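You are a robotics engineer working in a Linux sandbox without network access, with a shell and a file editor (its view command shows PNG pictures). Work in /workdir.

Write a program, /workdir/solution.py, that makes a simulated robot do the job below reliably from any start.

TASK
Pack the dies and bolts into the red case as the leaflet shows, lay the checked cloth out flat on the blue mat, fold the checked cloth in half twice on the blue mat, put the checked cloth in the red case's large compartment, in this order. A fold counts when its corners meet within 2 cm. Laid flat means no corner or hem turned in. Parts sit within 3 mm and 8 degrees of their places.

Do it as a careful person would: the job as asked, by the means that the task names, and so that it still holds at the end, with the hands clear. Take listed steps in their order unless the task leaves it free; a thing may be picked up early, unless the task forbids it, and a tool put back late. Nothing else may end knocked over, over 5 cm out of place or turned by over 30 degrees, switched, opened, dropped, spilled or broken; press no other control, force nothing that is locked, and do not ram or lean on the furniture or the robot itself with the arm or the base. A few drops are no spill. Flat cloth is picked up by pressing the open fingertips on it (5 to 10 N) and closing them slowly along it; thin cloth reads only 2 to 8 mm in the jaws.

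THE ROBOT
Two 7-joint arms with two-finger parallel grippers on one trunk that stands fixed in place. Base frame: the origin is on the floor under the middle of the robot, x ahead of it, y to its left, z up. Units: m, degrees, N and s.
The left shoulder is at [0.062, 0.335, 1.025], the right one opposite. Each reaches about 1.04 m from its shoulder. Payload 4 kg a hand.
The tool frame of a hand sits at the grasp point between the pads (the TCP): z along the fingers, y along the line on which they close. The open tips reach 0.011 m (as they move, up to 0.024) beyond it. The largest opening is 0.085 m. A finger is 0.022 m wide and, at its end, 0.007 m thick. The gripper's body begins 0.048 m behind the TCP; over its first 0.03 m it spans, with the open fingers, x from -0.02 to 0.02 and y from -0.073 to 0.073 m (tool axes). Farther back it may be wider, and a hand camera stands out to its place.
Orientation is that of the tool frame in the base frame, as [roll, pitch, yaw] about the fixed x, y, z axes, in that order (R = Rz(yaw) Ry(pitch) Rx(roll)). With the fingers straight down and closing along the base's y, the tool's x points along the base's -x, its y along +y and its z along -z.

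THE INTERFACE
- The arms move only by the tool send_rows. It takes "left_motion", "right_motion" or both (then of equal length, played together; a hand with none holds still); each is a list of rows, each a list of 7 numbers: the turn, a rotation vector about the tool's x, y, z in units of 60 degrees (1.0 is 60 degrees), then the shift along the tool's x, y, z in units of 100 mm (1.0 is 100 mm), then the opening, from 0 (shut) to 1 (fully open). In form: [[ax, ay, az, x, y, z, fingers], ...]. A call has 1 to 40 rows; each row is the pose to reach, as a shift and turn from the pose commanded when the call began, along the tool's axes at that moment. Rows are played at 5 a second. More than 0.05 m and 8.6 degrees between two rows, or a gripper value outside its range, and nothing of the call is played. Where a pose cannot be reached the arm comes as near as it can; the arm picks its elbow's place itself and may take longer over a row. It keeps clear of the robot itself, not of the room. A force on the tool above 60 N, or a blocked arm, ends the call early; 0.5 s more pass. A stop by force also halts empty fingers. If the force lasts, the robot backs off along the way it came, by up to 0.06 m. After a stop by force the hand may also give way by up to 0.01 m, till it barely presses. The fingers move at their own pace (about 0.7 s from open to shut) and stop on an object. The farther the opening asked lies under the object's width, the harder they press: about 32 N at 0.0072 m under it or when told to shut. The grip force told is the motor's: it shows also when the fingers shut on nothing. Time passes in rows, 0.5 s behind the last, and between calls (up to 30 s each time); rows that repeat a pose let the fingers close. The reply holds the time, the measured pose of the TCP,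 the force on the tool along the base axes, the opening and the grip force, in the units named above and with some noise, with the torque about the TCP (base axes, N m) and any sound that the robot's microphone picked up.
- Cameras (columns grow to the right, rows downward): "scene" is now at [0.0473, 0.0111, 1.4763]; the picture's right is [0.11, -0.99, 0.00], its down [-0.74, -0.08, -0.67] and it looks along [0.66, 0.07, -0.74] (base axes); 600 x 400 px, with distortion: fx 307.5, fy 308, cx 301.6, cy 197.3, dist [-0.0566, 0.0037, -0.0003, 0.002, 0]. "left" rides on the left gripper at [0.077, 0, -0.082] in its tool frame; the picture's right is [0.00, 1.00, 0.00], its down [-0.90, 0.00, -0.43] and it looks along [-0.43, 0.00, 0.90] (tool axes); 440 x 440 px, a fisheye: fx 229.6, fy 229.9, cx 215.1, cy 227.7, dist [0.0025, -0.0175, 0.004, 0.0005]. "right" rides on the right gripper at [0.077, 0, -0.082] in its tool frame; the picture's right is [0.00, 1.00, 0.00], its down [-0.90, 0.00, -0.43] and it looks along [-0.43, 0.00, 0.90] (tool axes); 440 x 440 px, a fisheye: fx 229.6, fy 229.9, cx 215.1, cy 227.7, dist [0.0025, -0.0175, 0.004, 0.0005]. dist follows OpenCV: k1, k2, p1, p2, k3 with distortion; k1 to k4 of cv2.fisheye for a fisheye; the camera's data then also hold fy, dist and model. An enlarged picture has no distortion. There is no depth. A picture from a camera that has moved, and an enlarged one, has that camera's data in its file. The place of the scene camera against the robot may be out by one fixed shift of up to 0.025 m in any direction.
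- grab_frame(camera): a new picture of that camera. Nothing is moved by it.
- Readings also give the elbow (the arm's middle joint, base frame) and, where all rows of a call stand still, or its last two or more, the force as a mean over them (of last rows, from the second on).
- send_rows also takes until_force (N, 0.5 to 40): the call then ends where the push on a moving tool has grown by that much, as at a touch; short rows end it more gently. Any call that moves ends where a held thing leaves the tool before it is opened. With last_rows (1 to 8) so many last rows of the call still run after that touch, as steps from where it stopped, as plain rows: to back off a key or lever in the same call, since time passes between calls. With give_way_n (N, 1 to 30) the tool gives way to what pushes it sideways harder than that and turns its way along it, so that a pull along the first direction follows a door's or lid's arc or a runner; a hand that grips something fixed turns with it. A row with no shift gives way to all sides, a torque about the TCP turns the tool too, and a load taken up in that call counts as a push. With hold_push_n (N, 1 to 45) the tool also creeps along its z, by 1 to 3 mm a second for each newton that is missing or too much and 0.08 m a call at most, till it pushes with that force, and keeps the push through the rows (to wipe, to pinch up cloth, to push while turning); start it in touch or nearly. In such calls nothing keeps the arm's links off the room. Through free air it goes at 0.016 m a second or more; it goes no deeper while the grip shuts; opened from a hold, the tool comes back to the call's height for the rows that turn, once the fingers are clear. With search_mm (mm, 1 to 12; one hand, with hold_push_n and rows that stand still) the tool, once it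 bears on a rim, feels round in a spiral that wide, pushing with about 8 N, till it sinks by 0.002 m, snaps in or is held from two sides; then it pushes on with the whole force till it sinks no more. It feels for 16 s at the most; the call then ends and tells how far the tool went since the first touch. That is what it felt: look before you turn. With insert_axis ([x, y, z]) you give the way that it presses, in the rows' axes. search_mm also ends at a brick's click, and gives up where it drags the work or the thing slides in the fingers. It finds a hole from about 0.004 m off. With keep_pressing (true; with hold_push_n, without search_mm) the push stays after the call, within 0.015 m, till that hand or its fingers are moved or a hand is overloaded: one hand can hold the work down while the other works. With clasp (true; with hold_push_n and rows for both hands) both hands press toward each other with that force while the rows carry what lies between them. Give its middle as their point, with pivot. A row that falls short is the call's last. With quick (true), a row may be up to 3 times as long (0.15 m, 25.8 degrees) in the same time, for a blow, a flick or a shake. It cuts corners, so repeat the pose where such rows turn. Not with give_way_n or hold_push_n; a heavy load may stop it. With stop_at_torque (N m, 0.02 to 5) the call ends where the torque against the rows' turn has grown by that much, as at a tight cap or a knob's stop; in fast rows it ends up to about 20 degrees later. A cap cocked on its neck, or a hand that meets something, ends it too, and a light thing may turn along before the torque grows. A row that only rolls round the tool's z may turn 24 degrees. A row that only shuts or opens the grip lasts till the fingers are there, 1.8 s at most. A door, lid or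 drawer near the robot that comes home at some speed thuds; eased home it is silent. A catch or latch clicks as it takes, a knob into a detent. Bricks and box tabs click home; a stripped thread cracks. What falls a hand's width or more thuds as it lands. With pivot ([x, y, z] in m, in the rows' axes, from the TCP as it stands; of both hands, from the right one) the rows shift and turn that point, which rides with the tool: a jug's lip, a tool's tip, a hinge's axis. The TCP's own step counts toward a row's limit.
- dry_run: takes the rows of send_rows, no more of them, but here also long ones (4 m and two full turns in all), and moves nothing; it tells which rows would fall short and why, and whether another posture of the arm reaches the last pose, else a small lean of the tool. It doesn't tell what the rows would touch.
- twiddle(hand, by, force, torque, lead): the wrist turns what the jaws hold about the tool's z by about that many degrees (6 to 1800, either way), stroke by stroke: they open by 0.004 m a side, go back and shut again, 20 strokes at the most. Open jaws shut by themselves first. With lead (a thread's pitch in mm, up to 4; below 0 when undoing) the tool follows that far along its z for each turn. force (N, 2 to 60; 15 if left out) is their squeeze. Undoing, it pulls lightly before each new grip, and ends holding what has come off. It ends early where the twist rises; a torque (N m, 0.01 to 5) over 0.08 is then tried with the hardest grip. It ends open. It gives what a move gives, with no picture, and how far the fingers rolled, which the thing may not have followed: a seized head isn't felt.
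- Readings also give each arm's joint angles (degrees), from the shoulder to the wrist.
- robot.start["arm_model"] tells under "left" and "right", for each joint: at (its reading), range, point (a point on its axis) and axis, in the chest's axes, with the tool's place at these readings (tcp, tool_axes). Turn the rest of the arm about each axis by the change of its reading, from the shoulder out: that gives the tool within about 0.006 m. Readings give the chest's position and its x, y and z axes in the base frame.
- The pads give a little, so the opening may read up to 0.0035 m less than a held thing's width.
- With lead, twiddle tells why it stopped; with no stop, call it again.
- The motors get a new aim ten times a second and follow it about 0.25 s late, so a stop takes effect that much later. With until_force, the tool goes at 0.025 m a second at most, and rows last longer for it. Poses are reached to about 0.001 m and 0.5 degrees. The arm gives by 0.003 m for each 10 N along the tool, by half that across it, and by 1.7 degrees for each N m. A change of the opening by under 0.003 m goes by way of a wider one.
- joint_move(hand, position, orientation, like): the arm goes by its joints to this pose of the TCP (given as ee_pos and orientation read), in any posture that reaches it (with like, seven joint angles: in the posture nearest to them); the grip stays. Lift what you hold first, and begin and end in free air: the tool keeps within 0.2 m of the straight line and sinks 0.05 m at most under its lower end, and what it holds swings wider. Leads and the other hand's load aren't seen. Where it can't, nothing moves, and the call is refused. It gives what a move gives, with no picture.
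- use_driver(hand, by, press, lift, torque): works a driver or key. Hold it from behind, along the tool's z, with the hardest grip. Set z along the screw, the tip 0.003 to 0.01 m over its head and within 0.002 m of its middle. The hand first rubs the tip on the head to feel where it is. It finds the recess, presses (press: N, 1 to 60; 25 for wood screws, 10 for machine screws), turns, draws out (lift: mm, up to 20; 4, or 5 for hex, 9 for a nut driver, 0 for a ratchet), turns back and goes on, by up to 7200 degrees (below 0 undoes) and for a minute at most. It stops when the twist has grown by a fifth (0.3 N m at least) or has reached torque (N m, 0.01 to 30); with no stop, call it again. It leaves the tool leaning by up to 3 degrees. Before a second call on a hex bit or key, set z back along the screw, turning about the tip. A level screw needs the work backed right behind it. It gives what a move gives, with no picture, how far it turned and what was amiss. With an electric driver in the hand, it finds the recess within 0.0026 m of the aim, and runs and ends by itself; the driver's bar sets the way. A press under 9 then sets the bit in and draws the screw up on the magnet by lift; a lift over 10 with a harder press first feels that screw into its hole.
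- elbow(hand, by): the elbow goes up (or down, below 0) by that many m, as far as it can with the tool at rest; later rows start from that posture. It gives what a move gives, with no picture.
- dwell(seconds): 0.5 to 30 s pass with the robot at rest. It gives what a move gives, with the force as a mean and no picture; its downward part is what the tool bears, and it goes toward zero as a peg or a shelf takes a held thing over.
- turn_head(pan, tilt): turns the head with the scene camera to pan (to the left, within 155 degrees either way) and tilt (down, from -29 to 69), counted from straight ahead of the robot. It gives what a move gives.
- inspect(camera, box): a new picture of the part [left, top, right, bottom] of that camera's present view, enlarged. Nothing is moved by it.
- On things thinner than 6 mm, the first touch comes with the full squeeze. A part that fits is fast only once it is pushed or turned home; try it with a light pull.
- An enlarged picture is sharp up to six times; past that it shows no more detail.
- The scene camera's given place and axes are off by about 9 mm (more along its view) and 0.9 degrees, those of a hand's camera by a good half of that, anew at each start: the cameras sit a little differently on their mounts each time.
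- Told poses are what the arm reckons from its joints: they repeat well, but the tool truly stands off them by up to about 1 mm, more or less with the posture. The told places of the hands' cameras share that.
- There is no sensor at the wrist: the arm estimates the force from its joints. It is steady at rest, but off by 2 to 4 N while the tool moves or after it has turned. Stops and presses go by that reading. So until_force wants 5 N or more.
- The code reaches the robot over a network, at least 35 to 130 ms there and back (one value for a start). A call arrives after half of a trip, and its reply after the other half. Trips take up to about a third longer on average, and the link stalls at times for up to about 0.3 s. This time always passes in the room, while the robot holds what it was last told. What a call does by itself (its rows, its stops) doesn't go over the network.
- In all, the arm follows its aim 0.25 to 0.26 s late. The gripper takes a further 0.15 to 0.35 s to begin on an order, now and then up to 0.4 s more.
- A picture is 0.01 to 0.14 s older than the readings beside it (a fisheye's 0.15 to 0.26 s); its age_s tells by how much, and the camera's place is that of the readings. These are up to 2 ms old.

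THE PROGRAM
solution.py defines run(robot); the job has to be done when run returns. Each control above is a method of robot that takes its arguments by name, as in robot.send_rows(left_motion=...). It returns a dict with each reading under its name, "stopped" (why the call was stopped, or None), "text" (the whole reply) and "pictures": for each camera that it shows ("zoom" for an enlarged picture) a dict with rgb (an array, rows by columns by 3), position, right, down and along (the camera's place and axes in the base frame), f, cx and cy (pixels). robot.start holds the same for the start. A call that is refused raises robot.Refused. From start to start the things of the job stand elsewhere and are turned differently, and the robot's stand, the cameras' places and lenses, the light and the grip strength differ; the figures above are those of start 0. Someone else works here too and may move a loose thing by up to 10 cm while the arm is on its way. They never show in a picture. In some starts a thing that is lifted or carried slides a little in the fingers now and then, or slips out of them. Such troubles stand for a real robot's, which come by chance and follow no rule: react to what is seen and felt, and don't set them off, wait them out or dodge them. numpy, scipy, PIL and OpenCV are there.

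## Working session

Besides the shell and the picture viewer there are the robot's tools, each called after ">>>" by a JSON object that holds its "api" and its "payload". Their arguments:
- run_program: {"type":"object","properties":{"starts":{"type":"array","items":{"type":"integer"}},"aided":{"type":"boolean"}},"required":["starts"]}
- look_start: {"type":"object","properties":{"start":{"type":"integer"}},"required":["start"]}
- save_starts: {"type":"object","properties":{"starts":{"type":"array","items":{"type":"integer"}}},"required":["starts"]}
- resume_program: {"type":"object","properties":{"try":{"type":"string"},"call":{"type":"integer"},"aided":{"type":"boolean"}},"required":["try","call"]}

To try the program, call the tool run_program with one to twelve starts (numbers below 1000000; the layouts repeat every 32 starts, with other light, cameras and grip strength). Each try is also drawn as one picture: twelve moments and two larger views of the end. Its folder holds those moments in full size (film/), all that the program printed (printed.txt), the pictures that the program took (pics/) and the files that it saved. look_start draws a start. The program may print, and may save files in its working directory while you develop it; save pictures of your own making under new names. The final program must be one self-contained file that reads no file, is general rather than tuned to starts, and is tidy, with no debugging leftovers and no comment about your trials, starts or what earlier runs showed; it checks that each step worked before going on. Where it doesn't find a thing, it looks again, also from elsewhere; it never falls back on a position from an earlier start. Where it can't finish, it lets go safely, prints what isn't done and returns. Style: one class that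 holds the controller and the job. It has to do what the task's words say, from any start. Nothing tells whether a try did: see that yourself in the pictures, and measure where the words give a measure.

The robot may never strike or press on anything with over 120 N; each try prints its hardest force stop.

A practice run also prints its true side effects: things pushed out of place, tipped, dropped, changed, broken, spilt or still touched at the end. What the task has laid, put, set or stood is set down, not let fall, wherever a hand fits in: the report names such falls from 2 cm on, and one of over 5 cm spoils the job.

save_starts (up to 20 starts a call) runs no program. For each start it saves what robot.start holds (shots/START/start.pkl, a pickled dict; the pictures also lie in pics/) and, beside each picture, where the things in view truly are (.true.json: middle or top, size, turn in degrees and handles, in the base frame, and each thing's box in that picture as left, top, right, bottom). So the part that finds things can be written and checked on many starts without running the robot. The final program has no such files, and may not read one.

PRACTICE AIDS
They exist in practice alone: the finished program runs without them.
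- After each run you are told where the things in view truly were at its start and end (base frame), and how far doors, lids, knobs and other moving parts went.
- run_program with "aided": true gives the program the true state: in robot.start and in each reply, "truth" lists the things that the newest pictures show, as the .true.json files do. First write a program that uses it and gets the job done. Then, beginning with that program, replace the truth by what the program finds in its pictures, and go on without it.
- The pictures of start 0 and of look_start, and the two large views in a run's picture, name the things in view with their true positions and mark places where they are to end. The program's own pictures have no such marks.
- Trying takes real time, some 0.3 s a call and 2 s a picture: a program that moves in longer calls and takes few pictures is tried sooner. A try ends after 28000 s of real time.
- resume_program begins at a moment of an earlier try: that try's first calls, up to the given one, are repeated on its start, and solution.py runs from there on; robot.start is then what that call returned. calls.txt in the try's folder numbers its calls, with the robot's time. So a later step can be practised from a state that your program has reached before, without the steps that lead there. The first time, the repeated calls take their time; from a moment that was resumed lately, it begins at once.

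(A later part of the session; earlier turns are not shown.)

```bash
cd /workdir && wc -l src/* && cat src/00_head.py && cat src/10_arm.py
```

```text
   111 src/00_head.py
   134 src/05_helpers.py
    56 src/07_shapes.py
   300 src/10_arm.py
   254 src/20_vision.py
   212 src/30_see.py
   293 src/35_pack.py
   628 src/40_cloth.py
    39 src/90_run.py
  2027 total
"""Packs the die set into the red case, then spreads, folds and stows the checked cloth.

Places are given in the table frame: its origin lies on the table top under the middle of
the blue mat, x points away from the robot, y to the left and z up.  A hand's pose is the
vector (x, y, z, heading, pitch, roll, gap): the camera's side of the hand faces the
heading, the fingers lean toward it by the pitch, and the gap is the opening asked for.
"""

import contextlib
import itertools
import re
from collections import namedtuple

import cv2
import numpy as np
from scipy import ndimage
from scipy.optimize import least_squares
from scipy.spatial.transform import Rotation

HANDS = ("left", "right")
X, Y, Z, HEADING, PITCH, ROLL, GAP = range(7)
UP = np.array([0.0, 0.0, 1.0])
# A rectangle's corners: far left, near left, near right, far right.
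CORNERS = np.array([(1, 1), (-1, 1), (-1, -1), (1, -1)])
OPEN = 0.085
WRIST_BACK = 0.312
EASY_REACH = 0.68
FINGER_WIDTH = 0.022
PAD = (0.007, 0.0375)
USUAL_TABLE_HEIGHT = 0.74
MAT_HALF = np.array([0.183, 0.178])
MAT_TOP = 0.002
MAT_COLOUR = np.array([73, 101, 130])

# Balls that cover a hand, in its tool frame: x, y, y per unit of gap, z, z per unit of the
# fingertips' reach, radius.  The first FINGER_BALLS of them are the fingers' ends.
HAND_BALLS = np.array(
    [(x, side * 0.004, side * 0.5, z, 1, 0.005) for side in (-1, 1)
     for x in (-0.007, 0, 0.007) for z in (-0.004, -0.013)]
    + [(x, side * 0.007, side * 0.5, z, 1, 0.008) for side in (-1, 1)
       for x in (-0.005, 0.005) for z in (-0.024, -0.035)]
    + [ball for side in (-1, 1) for ball in (
        (0, side * 0.014, side * 0.5, -0.050, 1, 0.016),
        (0, side * 0.030, side * 0.35, -0.056, 0.5, 0.020),
        (0, side * 0.043, side * 0.13, -0.072, 0, 0.021),
        (0.055, side * 0.028, 0, -0.155, 0, 0.026))]
    + [(0, 0, 0, -0.075, 0, 0.032), (0, 0, 0, -0.11, 0, 0.043), (0, 0, 0, -0.16, 0, 0.047),
       (0, 0, 0, -0.21, 0, 0.047), (0, 0, 0, -0.26, 0, 0.05), (0.079, 0, 0, -0.093, 0, 0.028)])
FINGER_BALLS = 20
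ARM_RADII = np.concatenate([HAND_BALLS[:, -1], np.full(11, 0.06)])
ELBOW_BALL = -6
ELBOW_ROOM = 0.095
# Room beyond this is of no further use.
AMPLE = 0.004

# A turned part as it stands: its drums (radius, from height, to height), its bore (radius,
# height of the floor) and further circles that show on it (radius, height).
Shape = namedtuple("Shape", "name radius height drums bore rims")
# A part as seen: the middle of its lower end, its axis, and how well the pictures bore it out.
Sighting = namedtuple("Sighting", "shape base axis support")
# A part's place, from the case's middle, with the radius and the height of the hole's mouth.
Seat = namedtuple("Seat", "shape place radius height")

# The die set as the leaflet shows it, and in its order.
DIE_SIZES = (("small", 0.010, 0.022, 0.0628), ("medium", 0.0125, 0.024, 0.0107),
             ("large", 0.016, 0.027, -0.0517))
BOLT = Shape("bolt", 0.0065, 0.043, ((0.0038, 0, 0.035), (0.0065, 0.035, 0.0424)), (0, 0),
             ((0.0059, 0.043), (0.0033, 0.043)))
DIE_HOLE = 0.00425
SEATS = (
    [Seat(Shape(f"{size} socket die", r + 0.005, h, ((r + 0.005, 0, h),), (r, 0.0065),
                ((r, h - 0.0005), (DIE_HOLE, 0.0065), (DIE_HOLE, 0))), (0.1195, y), r + 0.006, 0.014)
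     for size, r, h, y in DIE_SIZES]
    + [Seat(Shape(f"{size} spigot die", r + 0.002, h, ((r + 0.002, 0, 0.007), (r, 0.007, h - 0.0034)),
                  (0, 0), ((r - 0.002, h), (DIE_HOLE, h), (DIE_HOLE, 0))), (0.0604, y), r + 0.003, 0.014)
       for size, r, h, y in DIE_SIZES]
    + [Seat(BOLT, (0.0905, y), 0.0046, 0.023) for y in (-0.019, 0.038)])
SHAPES = list(dict.fromkeys(seat.shape for seat in SEATS))
CASE_HALF = np.array([0.155, 0.093])
CASE_HEIGHT = 0.024
CASE_FLOOR = 0.004
BUSH_RADIUS = 0.0075
DIVIDER = 0.026
COMPARTMENT = np.array([-0.063, 0.0])
# Where the hands look for loose things: on the mat, and on the table's free side.
SEARCH_SPOTS = np.array([(-0.05, 0.3), (-0.05, 0.09), (0.07, 0.27), (-0.04, -0.1), (0.07, 0.0)])

CLOTH_SIDE = 0.265
LAYER = 0.002
# How far the first red lines run from a hem.
LINES = np.array([0.029, 0.0635, 0.098])
CLOTH_PLACE = np.array([-0.015, 0.0])
CLOTH_ROOM = np.array([0.15, 0.16])
CREASE_PLACE = np.array([-0.015, 0.0])
PINCH_GAP = 0.03
SCOOP_GAP = 0.052
SCOOP_PUSH = 14
SCOOP_TILT = 2.5
# So much of the cloth's edge is taken up between the fingers by a scoop.
HEM = 0.042
# Fingers on cloth always lean a little: their edges take it along, where flat ends would slide.
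LEANS = (-24, -18, -12, *range(12, 66, 6))
MAP_STEP = 0.001
MAP_HALF = MAT_HALF - 0.004

# A tip of the cloth's outline: where it is, the heading into the cloth, the angle between
# its sides, and whether it is one of the cloth's own corners.
Tip = namedtuple("Tip", "point inward angle corner")
# The cloth as seen on the mat: maps of how deep a spot lies within it and of its red
# lines, its outline (anticlockwise), its area and its tips.
Cloth = namedtuple("Cloth", "depth lines outline area tips")

class DieSetJob:
    """The controller of the two arms, and the job that they do."""

    def __init__(self, robot):
        self.robot = robot
        self.readings = dict(robot.start)
        self.arm_model = robot.start["arm_model"]
        self.gap = dict.fromkeys(HANDS, OPEN)
        # The table frame (x, y, z, heading) in the base frame, as each arm and the head see it.
        self.frame = {name: np.array([0, 0, USUAL_TABLE_HEIGHT, 0]) for name in (*HANDS, "scene")}
        # How each camera truly sits on its mount: a shift and a turn in the camera's own axes.
        self.mount = {name: np.zeros(6) for name in self.frame}
        self.white_balance = dict.fromkeys(self.frame, 1.0)
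        # The told place and axes of each hand's camera in its tool frame.
        self.lens = {}
        self.first_pictures = {name: self.prepare(robot.start["pictures"][name], name)
                               for name in self.frame}
        self.table_ends = [-np.inf, np.inf]
        self.front_edge = -MAT_HALF[0]
        self.near_hand, self.far_hand = HANDS
        self.rest = {}
        self.resting_arm = {}
        self.case = None
        self.loose = []
        self.mirages = []
        self.lost_at = SEARCH_SPOTS[0]
        self.setbacks = 0
        self.packer = None
        self.packed = []
        self.fixtures = np.zeros((0, 2))
        self.heap = np.zeros((0, 2))
        self.lifted_by = []
        self.chance = np.random.default_rng(0)

    # ------------------------------------------------------------------ readings

    def call(self, control, **arguments):
        reply = getattr(self.robot, control)(**arguments)
        self.readings.update(reply)
        return reply

    def to_table(self, name, point, axes):
        """A base-frame point and axes, as told for an arm or camera, in the table frame."""
        turn = Rotation.from_euler("z", -self.frame[name][3], degrees=True).as_matrix()
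        return turn @ (np.asarray(point) - self.frame[name][:3]), turn @ axes

    def joints(self, hand):
        return np.array(self.readings[hand + "_joint angles"], float)

    def width(self, hand):
        return self.readings[hand + "_gripper_width"]

    def shoulder(self, hand):
        point = np.add(self.readings["chest position"], self.arm_model[hand]["point"][1])
        return self.to_table(hand, point, np.eye(3))[0]

    def outward(self, hand, points):
        """The heading from the hand's shoulder to points."""
        return bearing(np.asarray(points)[..., :2] - self.shoulder(hand)[:2])

    def handedness(self, hand):
        """+1 where the arm's first and last joints count to the left, else -1."""
        return np.sign(self.arm_model[hand]["axis"][0][2])

    def pose(self, hand):
        """The hand's measured pose; its heading counts on as the wrist is wound."""
        place = self.to_table(hand, self.readings[hand + "_ee_pos"], np.eye(3))[0]
        roll, pitch, yaw = self.readings[hand + "_orientation"]
        wound = self.outward(hand, place) + 0.5 * self.handedness(hand) * self.joints(hand)[6]
        heading = wound + wrap(yaw - self.frame[hand][3] - wound)
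        return np.array([*place, heading, -pitch, wrap(roll - 180), self.gap[hand]])

    def nearest_hand(self, point):
        return min(HANDS, key=lambda hand: length(self.shoulder(hand)[:2] - point[:2]))

    def other(self, hand):
        return HANDS[1 - HANDS.index(hand)]

    # ------------------------------------------------------------------ the arms' model

    def chain(self, hand, joints):
        """For rows of joint angles: the joints' points and axes, the TCP and the tool's axes."""
        model = self.arm_model[hand]
        shift, turn = self.to_table(hand, self.readings["chest position"], np.eye(3))
        turn = np.tile(turn, (len(joints), 1, 1))
        points, axes = [], []
        for point, axis, angles in zip(np.array(model["point"]), unit(np.array(model["axis"])),
                                       np.radians(joints - model["at"]).T):
            points.append(turn @ point + shift)
            axes.append(turn @ axis)
            turn = turn @ Rotation.from_rotvec(angles[:, None] * axis).as_matrix()
            shift = points[-1] - turn @ point
        return (np.stack(points, 1), np.stack(axes, 1), turn @ model["tcp"] + shift,
                turn @ np.transpose(model["tool_axes"]))

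    def follow(self, hand, joints, poses, rounds, swivels=True):
        """Joint angles that reach the poses by the least change, as the arm itself picks them.

        Also tells which of them get there, with some play left in every joint."""
        goal_axes = tool_axes(poses)
        for _ in range(rounds):
            points, axes, tcp, tool = self.chain(hand, joints)
            twist = Rotation.from_matrix(goal_axes @ tool.transpose(0, 2, 1)).as_rotvec()
            error = np.concatenate([poses[..., :3] - tcp, 0.3 * twist], axis=1)
            effect = np.concatenate([np.cross(axes, tcp[:, None] - points), 0.3 * axes], axis=2)
            effect[:, 2] *= swivels
            square = effect.transpose(0, 2, 1) @ effect + 2e-5 * np.eye(6)
            step = np.degrees(effect @ np.linalg.solve(square, error[..., None]))[..., 0]
            joints = joints + step / np.maximum(1, np.abs(step).max(1, keepdims=True) / 20)
        low, high = np.transpose(self.arm_model[hand]["range"])
        play = np.minimum(joints - low, high - joints).min(1)
        return joints, (length(error) < 0.002) & (play > 6) & (joints[:, 3] > 15)

    def postures(self, hand, poses, swivel=0.0):
        """Elbow-up joint angles for rows of poses, and which poses are within reach."""
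        out = self.outward(hand, poses[:, :3] - 0.3 * tool_axes(poses)[:, :, 2])
        sign = self.handedness(hand)
        seeds = np.stack(np.broadcast_arrays(
            sign * (out + self.frame[hand][3]) + 0.6 * swivel, 35.0, swivel, 80.0, -0.6 * swivel,
            60.0, sign * wrap(poses[:, HEADING] - out)), axis=1)
        return self.follow(hand, seeds, poses, 14, swivels=False)

    def hand_balls(self, poses):
        """The middles of the balls that cover a hand, for rows of poses."""
        x, y, y_by_gap, z, z_by_reach, _ = HAND_BALLS.T
        gap = poses[:, GAP, None]
        local = np.stack(np.broadcast_arrays(x, y + y_by_gap * gap,
                                             z + z_by_reach * tip_reach(gap)), axis=-1)
        return poses[:, None, :3] + local @ tool_axes(poses).transpose(0, 2, 1)

    def arm_balls(self, hand, joints, poses):
        """The middles of the balls that cover the hand, the upper arm and the forearm."""
        points = self.chain(hand, joints)[0]
        upper_arm = np.linspace(points[:, 1], points[:, 3], 5, endpoint=False, axis=1)
        forearm = np.linspace(points[:, 3], points[:, 5], 6, axis=1)
        return np.concatenate([self.hand_balls(poses), upper_arm, forearm], axis=1)

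    def room_clearance(self, balls):
        """Room left to walls at the table's ends, to the table, and to the leaflet's stand."""
        x, y, z = np.moveaxis(balls, -1, 0)
        sides = np.minimum(y - self.table_ends[0], self.table_ends[1] - y)
        behind = MAT_HALF[0] + 0.04 + 0.45 * z - x
        return np.minimum((np.minimum(sides, behind) - ARM_RADII).min(-1),
                          (z - ARM_RADII + 0.012)[..., FINGER_BALLS:].min(-1))

    def arms_clearance(self, balls, others):
        """Room left between two arms, each given by the middles of its balls."""
        radii = ARM_RADII[FINGER_BALLS:]
        gaps = length(balls[..., FINGER_BALLS:, None, :] - others[..., None, FINGER_BALLS:, :])
        return (gaps - radii[:, None] - radii).min((-1, -2))

    def usable(self, hand, poses, margin=0.012):
        """Which of the poses the hand can take with a well-bent arm, clear of the room and of
        the other arm's resting place."""
        joints, reached = self.postures(hand, poses)
        balls = self.arm_balls(hand, joints, poses)
        apart = self.arms_clearance(balls, self.resting_arm[self.other(hand)]) > 0.02
        bent = (joints[:, 1::2] > (8, 30, 18)).all(1) & (joints[:, 5] < 104)
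        unwound = (np.abs(joints[:, 4]) < 100) & (np.abs(joints[:, 6]) < 158)
        return reached & bent & unwound & apart & (self.room_clearance(balls) > margin)

    def sweep(self, hand, joints, path):
        """From each of several postures: the arm's balls along a path, and how well it gets through.

        What counts is the room left, and that no joint comes near a point where it could flip."""
        swept, least = [], np.full(len(joints), np.inf)
        for pose in path:
            poses = np.tile(pose, (len(joints), 1))
            joints, reached = self.follow(hand, joints, poses, 3)
            swept.append(self.arm_balls(hand, joints, poses))
            elbow = np.abs(swept[-1][:, ELBOW_BALL, Y, None] - self.table_ends).min(1) - ELBOW_ROOM
            room = np.minimum(self.room_clearance(swept[-1]), elbow).clip(None, AMPLE)
            ease = np.min([joints[:, 1] - 4, 55 - np.abs(joints[:, 2]), joints[:, 5] - 10], axis=0)
            least = np.minimum(least, np.where(reached, room + 3e-4 * ease.clip(-25, 0), -0.1))
        return np.array(swept), least

    def rehearse(self, ways):
        """How well the arms get along their ways, the room that they leave each other, and the
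        postures in which they best set out.

        An elbow drifts as its hand moves, so it may have to be swivelled beforehand.  Out of a
        flipped posture that swings the hand, and is only done well above the table."""
        paths, swivels = self.paths(ways, 0.045), np.arange(-45.0, 46, 15)
        starts, swept, merits = [], [], []
        for hand in HANDS:
            now, joints = self.pose(hand), self.joints(hand)
            postures, reached = self.postures(hand, np.tile(now, (len(swivels), 1)), swivels)
            free = hand in ways and (joints[1::2].min() > 0 or now[Z] > 0.15)
            starts.append(np.vstack([joints, postures[reached & free]]))
            effort = np.abs(starts[-1] - joints).max(1)
            balls, merit = self.sweep(hand, starts[-1], [now, *paths.get(hand, [])])
            swept.append(balls)
            merits.append(merit - 2e-5 * effort - 0.002 * (effort > 0))
        apart = self.arms_clearance(swept[0][:, :, None], swept[1][:, None])
        apart = apart.min(0) - min(apart[0, 0, 0] - 0.002, 0)
        merit = merits[0][:, None] + merits[1] + np.minimum(2 * apart - AMPLE, AMPLE)
        best = np.unravel_index(np.argmax(merit), merit.shape)
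        postures = {hand: joints[index] for hand, joints, index in zip(HANDS, starts, best) if index}
        return merit[best], apart[best], postures

    # ------------------------------------------------------------------ moving

    def unwound(self, hand, pose, before):
        """The pose with its heading counted the way that the wrist can get there."""
        pose = np.array(pose, float)
        small_turn = abs(wrap(pose[HEADING] - before[HEADING])) < 20
        middle = before[HEADING] if small_turn else self.outward(hand, pose)
        pose[HEADING] = middle + wrap(pose[HEADING] - middle)
        return pose

    def paths(self, ways, step):
        """Cuts each hand's way (a list of poses) into rows, the hands keeping in step."""
        paths = {hand: [self.pose(hand)] for hand in ways}
        for goals in zip(*ways.values()):
            goals = {hand: self.unwound(hand, goal, paths[hand][-1])
                     for hand, goal in zip(ways, goals)}
            moves = np.abs([goal - paths[hand][-1] for hand, goal in goals.items()])
            turns = np.hypot(moves[:, HEADING] + moves[:, ROLL], moves[:, PITCH])
            count = int(np.ceil(max(length(moves[:, :3]).max() / step, turns.max() / 8, 1) - 1e-6))
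            for hand, goal in goals.items():
                rows = np.linspace(paths[hand][-1], goal, count + 1)[1:]
                paths[hand].extend(changed(rows, gap=goal[GAP]))
        return {hand: np.array(path[1:]) for hand, path in paths.items()}

    def move(self, ways, step=0.045, **options):
        """Moves hands straight from pose to pose; returns why they stopped early, or None."""
        for _ in range(10):
            paths, motions = self.paths(ways, step), {}
            for hand, path in paths.items():
                now, rows = self.pose(hand), path[:40]
                axes = tool_axes(now)
                turns = Rotation.from_matrix(axes.T @ tool_axes(rows)).as_rotvec(degrees=True)
                motions[hand + "_motion"] = np.column_stack([
                    turns / 60, (rows[:, :3] - now[:3]) @ axes / 0.1,
                    np.clip(rows[:, GAP] / OPEN, 0, 1)]).tolist()
                self.gap[hand] = rows[-1, GAP]
            reply = self.call("send_rows", **motions, **options)
            emptied = re.search(r"row (\d+) \((\w+).*left the tool", reply["stopped"] or "")
            short = re.search(r"row (\d+):.*?short by ([\d.]+) m", reply["text"])
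            # Whoever carries a thing checks the grip afterwards, and a corner cut on the way does
            # no harm: such moves are seen through.
            if emptied:
                self.lost_at = self.pose(emptied[2])[:2]
            elif reply["stopped"]:
                return reply["stopped"]
            elif short and (float(short[2]) > 0.015 or int(short[1]) == len(path)):
                return short[0]
            done = int(emptied[1]) - 1 if emptied else int(short[1]) if short else 40
            if done >= len(path):
                return None
            ways = {hand: path[done:] for hand, path in paths.items()}
        return "the arm keeps falling short"

    def swing_to(self, hand, pose, joints):
        """Takes the arm to a pose by its joints, ending in the given posture."""
        frame = self.frame[hand]
        position = at_height(turned(pose[:2], frame[3]), pose[Z]) + frame[:3]
        orientation = wrap(np.array([180 + pose[ROLL], -pose[PITCH], pose[HEADING] + frame[3]]))
        self.call("joint_move", hand=hand, position=position.tolist(),
                  orientation=orientation.tolist(), like=joints.tolist())

    def swivel(self, hand, angle):
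        """Swings the elbow round; near the table in small steps, which keep the hand in its place."""
        pose, joints = self.pose(hand), self.joints(hand)
        now = joints[2] if joints[1] > 0 else angle
        count = int(abs(angle - now) / (20 if pose[Z] < 0.12 else 50)) + 1
        for step in np.linspace(now, angle, count + 1)[1:]:
            with contextlib.suppress(self.robot.Refused):
                self.swing_to(hand, pose, self.postures(hand, pose[None], step)[0][0])

    def go(self, *alternatives, step=0.045):
        """Moves hands along the first of some alternative ways that leaves room, or else the best."""
        rehearsed = []
        for ways in alternatives:
            rehearsed.append((*self.rehearse(ways), ways))
            if rehearsed[-1][0] > 3 * AMPLE - 0.001:
                break
        _, apart, postures, ways = max(rehearsed, key=lambda result: result[0])
        if _ < 0: self.note("TIGHT", round(_, 3), round(apart, 3))
        if apart < -0.003:
            raise RuntimeError("the arms are in each other's way")
        for hand, joints in postures.items():
            self.swivel(hand, joints[2])
        if stopped := self.move(ways, step):
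            raise RuntimeError(f"an arm is held up ({stopped})")

    def travel(self, goals, height=0.11):
        """Takes hands to their goals above the things on the table: together, in turn, or by way
        of their resting places."""
        def way(hand, manner):
            now, goal = self.pose(hand), goals[hand]
            up, over = (changed(pose, z=max(pose[Z], height)) for pose in (now, goal))
            between = {"straight": [], "first": [over], "last": [up], "round": [self.rest[hand]]}
            return [up, *between[manner], over, goal, goal, goal]

        manners = [("straight",) * 2, ("first", "last"), ("last", "first"), ("round",) * 2]
        self.go(*({hand: way(hand, manner) for hand, manner in zip(goals, both)}
                  for both in manners[:len(goals) ** 2]))
```

```bash
cd /workdir && cat src/05_helpers.py src/07_shapes.py src/20_vision.py
```

```text
def direction(degrees):
    """Level unit vectors (x, y) for headings."""
    angle = np.radians(degrees)
    return np.stack([np.cos(angle), np.sin(angle)], axis=-1)


def bearing(vector):
    """Headings of level vectors."""
    vector = np.asarray(vector)
    return np.degrees(np.arctan2(vector[..., 1], vector[..., 0]))


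def wrap(degrees, period=360.0):
    """Angles brought within half a period of zero."""
    return (degrees + period / 2) % period - period / 2


def length(vector):
    return np.linalg.norm(vector, axis=-1)


def unit(vector):
    return vector / np.maximum(length(vector), 1e-12)[..., None]


def turned(points, degrees):
    """Level points turned about the origin."""
    cos, sin = direction(degrees)
    return np.asarray(points) @ np.array([[cos, sin], [-sin, cos]])


def at_height(points, z):
    """Level points given a height."""
    points = np.asarray(points, float)
    return np.stack(np.broadcast_arrays(points[..., 0], points[..., 1], z), axis=-1)


def combinations(*values):
    """Every combination of the given values, one to a row."""
    return np.array(list(itertools.product(*values)), float)


def tool_axes(pose):
    """The tool's axes (columns) of a pose, or of rows of poses."""
    angles = np.stack([180 + pose[..., ROLL], -pose[..., PITCH], pose[..., HEADING]], axis=-1)
    return Rotation.from_euler("xyz", angles, degrees=True).as_matrix()


def poses_from(places, rotations, gap):
    """Rows of poses from TCP places and the tool's rotations."""
    roll, pitch, heading = rotations.as_euler("xyz", degrees=True).T
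    return np.column_stack([places, heading, -pitch, wrap(roll - 180), np.full(len(places), gap)])


def changed(pose, by=(0, 0, 0), z=None, gap=None):
    """A copy of a pose (or rows of poses): shifted, at another height or with another gap."""
    pose = np.array(pose, float)
    pose[..., :3] += by
    if z is not None:
        pose[..., Z] = z
    if gap is not None:
        pose[..., GAP] = gap
    return pose


def tip_reach(gap):
    """How far the fingertips stand beyond the TCP: they swing on links as they open."""
    return np.sqrt(0.0572 ** 2 - (gap / 2 - 0.006) ** 2) - 0.0332


def tips_middle(pose):
    return pose[:3] + tool_axes(pose)[:, 2] * tip_reach(pose[GAP])


def sample(image, pixels):
    """Image values at fractional pixels (column, row); NaN outside the image."""
    flat = np.nan_to_num(pixels.reshape(-1, 2), nan=-9).astype(np.float32)
    rows = np.pad(flat, ((0, -len(flat) % 1024), (0, 0))).reshape(-1, 1024, 2)
    values = cv2.remap(image, rows, None, cv2.INTER_LINEAR, borderValue=(np.nan,) * 4)
    depth = image.shape[2:]
    return values.reshape(-1, *depth)[:len(flat)].reshape(pixels.shape[:-1] + depth)


def blueness(rgb):
    return (rgb[..., 2] - rgb[..., 0]) / (rgb[..., 2] + rgb[..., 0] + 12)


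def redness(rgb):
    return (rgb[..., 0] - rgb[..., 1]) / (rgb[..., 0] + rgb[..., 1] + 12)


def is_mat(rgb):
    return (blueness(rgb) > 0.16) & (rgb[..., 2] > 1.1 * rgb[..., 1])


def is_steel(rgb):
    return np.abs(blueness(rgb) - 0.05) < 0.09


def disc(radius):
    return cv2.getStructuringElement(cv2.MORPH_ELLIPSE, (2 * radius + 1, 2 * radius + 1))


def largest_patch(mask):
    """The largest connected part of a mask."""
    labels, count = ndimage.label(mask)
    return labels == 1 + np.argmax(np.bincount(labels.ravel())[1:]) if count else mask > 0


def level_grid(centre, half, step):
    """Level points that cover a rectangle: x grows along the rows' index, y along the columns'."""
    spans = [np.arange(-h, h + step / 2, step) for h in np.broadcast_to(half, 2)]
    return np.stack(np.meshgrid(*spans, indexing="ij"), axis=-1) + np.asarray(centre)[:2]


def on_map(image, points):
    """The values of a map of the mat at level points; zero off the mat."""
    return np.nan_to_num(sample(image, ((points + MAP_HALF) / MAP_STEP)[..., ::-1]))


def touching(points, headings, pitches, rolls, gap):
    """Rows of poses with the fingertips' middle over the points, their lowest edge at that height."""
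    poses = np.column_stack(np.broadcast_arrays(0, 0, 0, headings, pitches, rolls, gap)).astype(float)
    axes = tool_axes(poses)
    poses[:, :3] = points - axes[:, :, 2] * tip_reach(gap)
    poses[:, Z] += np.abs(axes[:, 2, :2]) @ (0.01, gap / 2 + 0.007)
    return poses


def fingertips(pose):
    """The point under the fingertips' middle, at the height of their lowest edge."""
    return pose[:3] - touching(np.zeros(3), *pose[HEADING:])[0, :3]



def spot_of(seen):
    """The level point under the middle of a sighted part."""
    return (seen.base + seen.axis * seen.shape.height / 2)[:2]


def contour_of(shape, base, axis, eye):
    """Points on a turned shape's edges that show from a camera's place, and the edges' directions."""
    aside = unit(np.cross(axis, eye - base))
    plane = np.array([aside, np.cross(axis, aside)])
    points, tangents, rims = [], [], list(shape.rims)
    for radius, low, high in shape.drums:
        rims += [(radius, low), (radius, high)]
        heights, sides = combinations(np.arange(low + 0.001, high, 0.002), (-1, 1)).T
        points.append(np.outer(heights, axis) + np.outer(sides * radius, aside))
        tangents.append(np.tile(axis * 0.002, (len(heights), 1)))
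    for radius, height in rims:
        angles = np.arange(0, 360, np.degrees(0.002 / radius))
        # Seen from the side, a rim between the two ends hardly shows.
        weight = 1 if height in (0, shape.height) else np.clip(2.5 * abs(axis @ unit(eye - base)) - 0.3, 0.1, 1)
        points.append(height * axis + radius * direction(angles) @ plane)
        tangents.append(0.002 * weight * direction(angles + 90) @ plane)
    points, tangents = np.vstack(points), np.vstack(tangents)
    rays = points + np.arange(0.002, 0.045, 0.003)[:, None, None] * unit(eye - base - points)
    heights, radii = rays @ axis, length(rays @ plane.T)
    solid = np.any([(radii < radius - 1e-4) & (low < heights) & (heights < high)
                    for radius, low, high in shape.drums], axis=0)
    shows = ~(solid & ((radii > shape.bore[0]) | (heights < shape.bore[1]))).any(0)
    return base + points[shows], tangents[shows]


def edge_map(rgb, blur):
    """For each pixel how clearly an edge runs through it, as a vector at twice the edge's angle."""
    shade = np.dstack([np.log(rgb + 25), 5 * blueness(rgb).clip(-0.07, 0.15)]).astype(np.float32)
    shade = cv2.GaussianBlur(shade, (0, 0), blur)
    down, right = np.gradient(shade, axis=(0, 1))
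    steep = np.sqrt((down ** 2 + right ** 2).sum(-1)) + 1e-6
    scale = steep * (cv2.dilate(steep, disc(round(1.5 * blur))) + 0.04 / blur)
    return np.dstack([(down ** 2 - right ** 2).sum(-1), -2 * (down * right).sum(-1)]) / scale[..., None]


def along_lines(*lines):
    """Points every 2 mm along some lines, each given by its corners, and the lines' directions."""
    points, tangents = [], []
    for first, last in (pair for corners in lines for pair in itertools.pairwise(np.array(corners))):
        count = round(length(last - first) / 0.002)
        points.append(np.linspace(first, last, 2 * count + 1)[1::2])
        tangents.append(np.tile((last - first) / count, (count, 1)))
    return np.vstack(points), np.vstack(tangents)


def twists(shifts=(), turns=()):
    """Rows (shift, rotation vector) from some shifts, and some turns in degrees."""
    return np.array([(*shift, 0, 0, 0) for shift in shifts]
                    + [(0, 0, 0, *np.radians(turn)) for turn in turns])
    # ------------------------------------------------------------------ cameras

    def prepare(self, picture, camera):
        """A picture just taken, ready for use.  A hand's camera is placed by the hand's own pose."""
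        axes = np.column_stack([picture["right"], picture["down"], picture["along"]])
        place = picture["position"]
        if camera in HANDS:
            tcp = np.array(self.readings[camera + "_ee_pos"])
            tool = Rotation.from_euler("xyz", self.readings[camera + "_orientation"], True).as_matrix()
            place = tcp + tool @ self.lens.setdefault(camera, ((place - tcp) @ tool, tool.T @ axes))[0]
        return dict(picture, camera=camera, position=place, axes=axes, edges={},
                    rgb=np.asarray(picture["rgb"], np.float32))

    def camera_pose(self, picture):
        """Where the camera of a picture truly stood, and its axes (right, down, along)."""
        place, axes = self.to_table(picture["camera"], picture["position"], picture["axes"])
        return self.remount(picture["camera"], place, axes)

    def remount(self, camera, place, axes):
        mount = self.mount[camera]
        return place + axes @ mount[:3], axes @ Rotation.from_rotvec(mount[3:]).as_matrix()

    def project(self, picture, points, camera_pose=None):
        """The pixels (column, row) at which points show in a picture."""
        place, axes = camera_pose or self.camera_pose(picture)
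        seen = (points - place) @ axes
        if picture.get("model") == "fisheye":
            off_axis = np.maximum(length(seen[..., :2]), 1e-9)
            angle = np.minimum(np.arctan2(off_axis, seen[..., 2]), 1.5)
            bent = angle * np.polyval([*picture["dist"][::-1], 1], angle ** 2)
            flat = seen[..., :2] * (bent / off_axis)[..., None]
        else:
            flat = seen[..., :2] / np.maximum(seen[..., 2:], 1e-3)
            if "dist" in picture:
                k1, k2, _, _, k3 = picture["dist"]
                flat = flat * np.polyval([k3, k2, k1, 1], np.minimum(length(flat), 1.6) ** 2)[..., None]
        focus = (picture["f"], picture.get("fy", picture["f"]))
        return flat * focus + (picture["cx"], picture["cy"])

    def colours(self, picture, points):
        return sample(picture["rgb"], self.project(picture, points)) * self.white_balance[picture["camera"]]

    def in_sight(self, picture, points):
        """Which points show in a hand's picture, clear of the fingers."""
        place, axes = self.camera_pose(picture)
        _, down, along = np.moveaxis((points - place) @ axes, -1, 0)
        return np.isfinite(self.colours(picture, points)[..., 0]) & (down < 0.21 * along)

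    def photograph(self, camera):
        return self.prepare(self.call("grab_frame", camera=camera)["pictures"][camera], camera)

    def enlarge(self, hand, points):
        """An enlarged picture, from a hand's camera, of the space around the given points."""
        pose, (place, axes) = self.pose(hand), self.lens[hand]
        camera = self.remount(hand, pose[:3] + tool_axes(pose) @ place, tool_axes(pose) @ axes)
        whole = self.first_pictures[hand]
        pixels = self.project(whole, points.reshape(-1, 3), camera)
        size = np.array(whole["rgb"].shape[1::-1])
        low = np.clip(pixels.min(0), 0, size - 40)
        box = np.concatenate([low, np.clip(pixels.max(0), low + 40, size)]).round().astype(int)
        reply = self.call("inspect", camera=hand, box=box.tolist())
        return self.prepare(reply["pictures"]["zoom"], hand)

    def viewpoint(self, hand, target, radius, distance, turn=0.0, slant=0.0):
        """A pose from which the camera sees a disc on the table past the open fingers.

        It comes as near as the arm allows to the wished turn of the hand from the arm's
        direction, and to the wished slant of the line of sight from the vertical."""
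        turns, slants = combinations(np.arange(-120, 121, 15), np.arange(-15, 61, 5)).T
        lens_tilt = np.degrees(np.arcsin(-self.lens[hand][1][0, 2]))
        tilt = lens_tilt + min(11 - np.degrees(np.arctan2(radius, distance)), 0)
        sight = (Rotation.from_euler("z", self.outward(hand, target), degrees=True)
                 * Rotation.from_euler("y", -slants[:, None], degrees=True))
        tool = (sight * Rotation.from_euler("z", turns[:, None], degrees=True)
                * Rotation.from_euler("xy", (180, -tilt), degrees=True))
        places = at_height(target, 0) + sight.apply(UP) * distance - tool.apply(self.lens[hand][0])
        poses = poses_from(places, tool, OPEN)
        cost = 0.3 * np.abs(turns - turn) + np.abs(slants - slant)
        good = self.usable(hand, poses, 0.03) & (poses[:, Z] > 0.09) & (poses[:, PITCH] < 70)
        if not good.any():
            raise RuntimeError(f"the {hand} hand finds no place to look from")
        return poses[good][np.argmin(cost[good])]

    def support(self, picture, points, tangents, blur):
        """How well the picture's edges bear out a contour, or each of a stack of contours."""
        if blur not in picture["edges"]:
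            picture["edges"][blur] = edge_map(picture["rgb"] * self.white_balance[picture["camera"]], blur)
        pixels = self.project(picture, points)
        along = self.project(picture, points + 0.1 * tangents) - pixels
        edges = np.nan_to_num(sample(picture["edges"][blur], pixels))
        fits = (edges * direction(2 * bearing(along))).sum(-1)
        return (fits * length(along)).sum(-1) / length(along).sum(-1)

    def match(self, pictures, contours, pivot, freedoms, blur=1.2, stiffness=0.0):
        """The shift, and the turn about a pivot, that lay contours best on their pictures' edges.

        Each freedom is a twist that may be taken up to once either way.  Also returns the support."""
        best, spread = np.zeros(len(freedoms)), np.eye(len(freedoms)) * 0.35
        for count in (200 * len(freedoms), *[40 * len(freedoms)] * (2 + len(freedoms))):
            tries = np.vstack([best, self.chance.multivariate_normal(best, spread, count)]).clip(-1, 1)
            shifts, turns = np.split(tries @ freedoms, 2, axis=1)
            turning = Rotation.from_rotvec(-turns).as_matrix()
            scores = np.mean([
                self.support(picture, (points - pivot) @ turning + pivot + shifts[:, None],
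                             tangents @ turning, blur)
                for picture, (points, tangents) in zip(pictures, contours)], axis=0)
            order = np.argsort(stiffness * length(tries) - scores)[:len(tries) // 12]
            best = tries[order[0]]
            spread = (tries[order] - best).T @ (tries[order] - best) / len(order) / 2
        return shifts[order[0]], Rotation.from_rotvec(turns[order[0]]), scores[order[0]]

    # ------------------------------------------------------------------ the workplace

    def find_mat(self, pictures):
        """Sets the table frame roughly from the blue patch in the pictures, if it is there."""
        step = 0.005
        ground = level_grid((0.5, 0), (0.7, 1.0), step)
        for frame in self.frame.values():
            frame[:] = 0, 0, USUAL_TABLE_HEIGHT, 0
        blue = np.any([is_mat(self.colours(p, at_height(ground, 0))) for p in pictures], axis=0)
        patch = largest_patch(cv2.morphologyEx(blue.astype(np.uint8), cv2.MORPH_OPEN, disc(2)))
        if patch.sum() * step ** 2 < 2.4 * MAT_HALF.prod():
            return False
        centre, sides, angle = cv2.minAreaRect(ground[patch].astype(np.float32))
        heading = bearing(centre) + wrap(angle - bearing(centre), 90)
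        for frame in self.frame.values():
            frame[:] = *centre, USUAL_TABLE_HEIGHT, heading
        return bool(np.abs(np.array(sides) - MAT_HALF.sum()).max() < 0.07)

    def find_table_ends(self, pictures):
        """Finds where the table top's colour ends to either side: a wall may stand there."""
        step = 0.004
        for index, side in enumerate((-1, 1)):
            strip = level_grid((-0.03, MAT_HALF[1] + 0.33), (0.15, 0.32), step) * (1, side)
            ends = []
            for picture in pictures:
                rgb = self.colours(picture, at_height(strip, 0))
                tint = np.where(rgb.max(-1) > 50, redness(rgb), np.nan)
                runs = np.lib.stride_tricks.sliding_window_view(tint, 16, axis=1)
                before, after = runs[..., :5], runs[..., -6:].max(-1)
                drops = (before.min(-1) - after > 0.035) & (before.max(-1) < 0.1) & (after < -0.01)
                wide = np.flatnonzero(drops.mean(0) > 0.5)
                if len(wide):
                    ends.append(abs(strip[0, int(wide[wide < wide[0] + 8].mean()) + 7, 1]))
            if ends:
                self.table_ends[index] = side * np.median(ends)

    def find_front_edge(self, pictures):
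        """Finds where the table top ends between the mat and the robot."""
        strip = level_grid((-MAT_HALF[0] - 0.046, 0), (0.04, 0.15), 0.002)
        rgb = np.hstack([self.colours(picture, at_height(strip, 0)) for picture in pictures])
        change = np.median(np.nan_to_num(length(rgb[2:] - rgb[:-2])), axis=1)
        self.front_edge = strip[np.argmax(change) + 1, 0, X]

    def mat_edges(self, picture, reach):
        """Points on the mat's edges, the edges' directions, and the pixels where they show."""
        outward = np.repeat(direction(np.arange(4) * 90.0), 40, axis=0)
        along = turned(outward, 90)
        points = (outward + along * np.tile(np.linspace(-0.93, 0.93, 40), 4)[:, None]) * MAT_HALF
        offsets = np.linspace(-reach, reach, 61)
        lines = at_height(points[:, None] + outward[:, None] * offsets[:, None], MAT_TOP)
        rgb = self.colours(picture, lines)
        blue = np.nan_to_num(rgb[..., 2] - rgb[..., 0])
        inner, outer = np.median(blue[:, :12], axis=1), np.median(blue[:, -12:], axis=1)
        share = (blue - outer[:, None]) / np.maximum(inner - outer, 1)[:, None]
        edge = (np.clip(2 * share - 0.5, 0, 1).sum(1) - 30.5) * (offsets[1] - offsets[0])
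        good = (is_mat(rgb[:, :12]).all(1) & ~is_mat(rgb[:, -12:]).any(1)
                & (rgb[:, -12:].min((1, 2)) > 0.7 * rgb[:, 0, 1]))
        pixels = self.project(picture, at_height(points + outward * edge[:, None], MAT_TOP))
        return points[good], along[good], pixels[good]

    def finger_column(self, hand, picture):
        """The column at which the fingertips' middle shows in a picture just taken."""
        axes, tips, half = tool_axes(self.pose(hand)), tips_middle(self.pose(hand)), FINGER_WIDTH / 2
        thick, long = PAD
        pad = np.array([(half, 0, 0), (half, 0, -long), (half, thick, -long), (half, thick, 0),
                        (half, 0, 0), (-half, 0, 0), (-half, 0, -long)]) + (0, OPEN / 2, 0)
        for reach, blur in ((0.009, 2.5), (0.002, 1.2)):
            contour = along_lines(*(tips + pad * (1, side, 1) @ axes.T for side in (-1, 1)))
            tips = tips + self.match([picture], [contour], tips, twists(np.eye(3) * reach), blur)[0]
        return self.project(picture, tips)[0]

    def calibrate(self, hand, pictures):
        """Fits the table frame and the camera's seat to the mat's edges in the pictures, and to
        the open fingers in the last of them."""
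        def misfit(values):
            self.frame[hand], self.mount[hand] = values[:4], values[4:10]
            errors = [values[4:7] / 0.02, values[7:10] / 0.03, values[10:] / 0.5,
                      [(values[Z] - USUAL_TABLE_HEIGHT) / 0.002] * 30]
            if column:
                errors.append([self.project(pictures[-1], tips_middle(self.pose(hand)))[0] - column] * 60)
            for picture, (points, along, pixels) in zip(pictures, edges):
                here = self.project(picture, at_height(points, MAT_TOP))
                ahead = self.project(picture, at_height(points + 0.002 * along, MAT_TOP))
                errors.append(((pixels - here) * turned(unit(ahead - here), 90)).sum(1) + values[10])
            return np.concatenate(errors)

        mat = self.colours(pictures[-1], at_height(level_grid((0, 0), 0.12, 0.005), 0))
        self.white_balance[hand] = MAT_COLOUR / np.median(mat[is_mat(mat)], axis=0)
        values = np.concatenate([self.frame[hand], self.mount[hand], [0]])
        for reach in (0.04, 0.02, 0.01, 0.008):
            edges = [self.mat_edges(picture, reach) for picture in pictures]
            column = reach < 0.02 and self.finger_column(hand, pictures[-1])
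            values = least_squares(misfit, values, loss="soft_l1", f_scale=0.3, x_scale="jac").x
            errors = misfit(values)
        if len(errors) < 150 or np.median(np.abs(errors)) > 0.6:
            raise RuntimeError(f"the {hand} camera's pictures of the mat do not agree")
        return errors

    def off_walls(self, pose):
        """The pose moved so far from the walls that the hand can turn right round."""
        pose = np.array(pose, float)
        pose[Y] = np.clip(pose[Y], self.table_ends[0] + 0.15, self.table_ends[1] - 0.15)
        return pose

    def resting_pose(self, hand):
        """A pose on the hand's own side in which the arm is out of the other one's way."""
        shoulder = self.shoulder(hand)
        aside = 0.12 * np.sign(shoulder[Y] - self.shoulder(self.other(hand))[Y])
        return self.off_walls([shoulder[X] + 0.32, shoulder[Y] + aside, 0.2, 0, 0, 0, OPEN])

    def find_workplace(self):
        """Finds the mat and the walls, brings the arms into working posture, and calibrates."""
        pictures = list(self.first_pictures.values())
        pan, tilt = self.readings["head pan, tilt"]
        for turn in (25, -25, 60, -60, None):
            if self.find_mat(pictures):
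                break
            if turn is None:
                raise RuntimeError("the blue mat is not to be seen")
            self.call("turn_head", pan=pan + turn, tilt=tilt)
            pictures.append(self.photograph("scene"))
        self.find_table_ends(pictures)
        self.near_hand, self.far_hand = sorted(HANDS, key=lambda h: length(self.shoulder(h)[:2]))
        for hand in (self.far_hand, self.near_hand):
            pose = self.pose(hand)
            if self.off_walls(pose)[Y] != pose[Y]:
                self.move({hand: [self.off_walls(pose)]})
            self.rest[hand] = self.resting_pose(hand)
            joints = self.postures(hand, self.rest[hand][None])[0]
            self.resting_arm[hand] = self.arm_balls(hand, joints, self.rest[hand][None])
            self.swing_to(hand, self.rest[hand], joints[0])
        for hand in (self.far_hand, self.near_hand):
            views = [self.first_pictures[hand]]
            for distance, turn, slant in ((0.27, -75, 0), (0.33, 0, 40), (0.27, 75, 0)):
                self.take_turn(hand, self.viewpoint(hand, np.zeros(2), 0.15, distance, turn, slant))
                views.append(self.photograph(hand))
            self.calibrate(hand, views)
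        self.find_table_ends(views)
        self.find_front_edge(views)

    def take_turn(self, hand, goal, height=0.11):
        """Takes one hand to a pose, while the other one makes room."""
        self.travel({**self.rest, hand: goal}, height)
```

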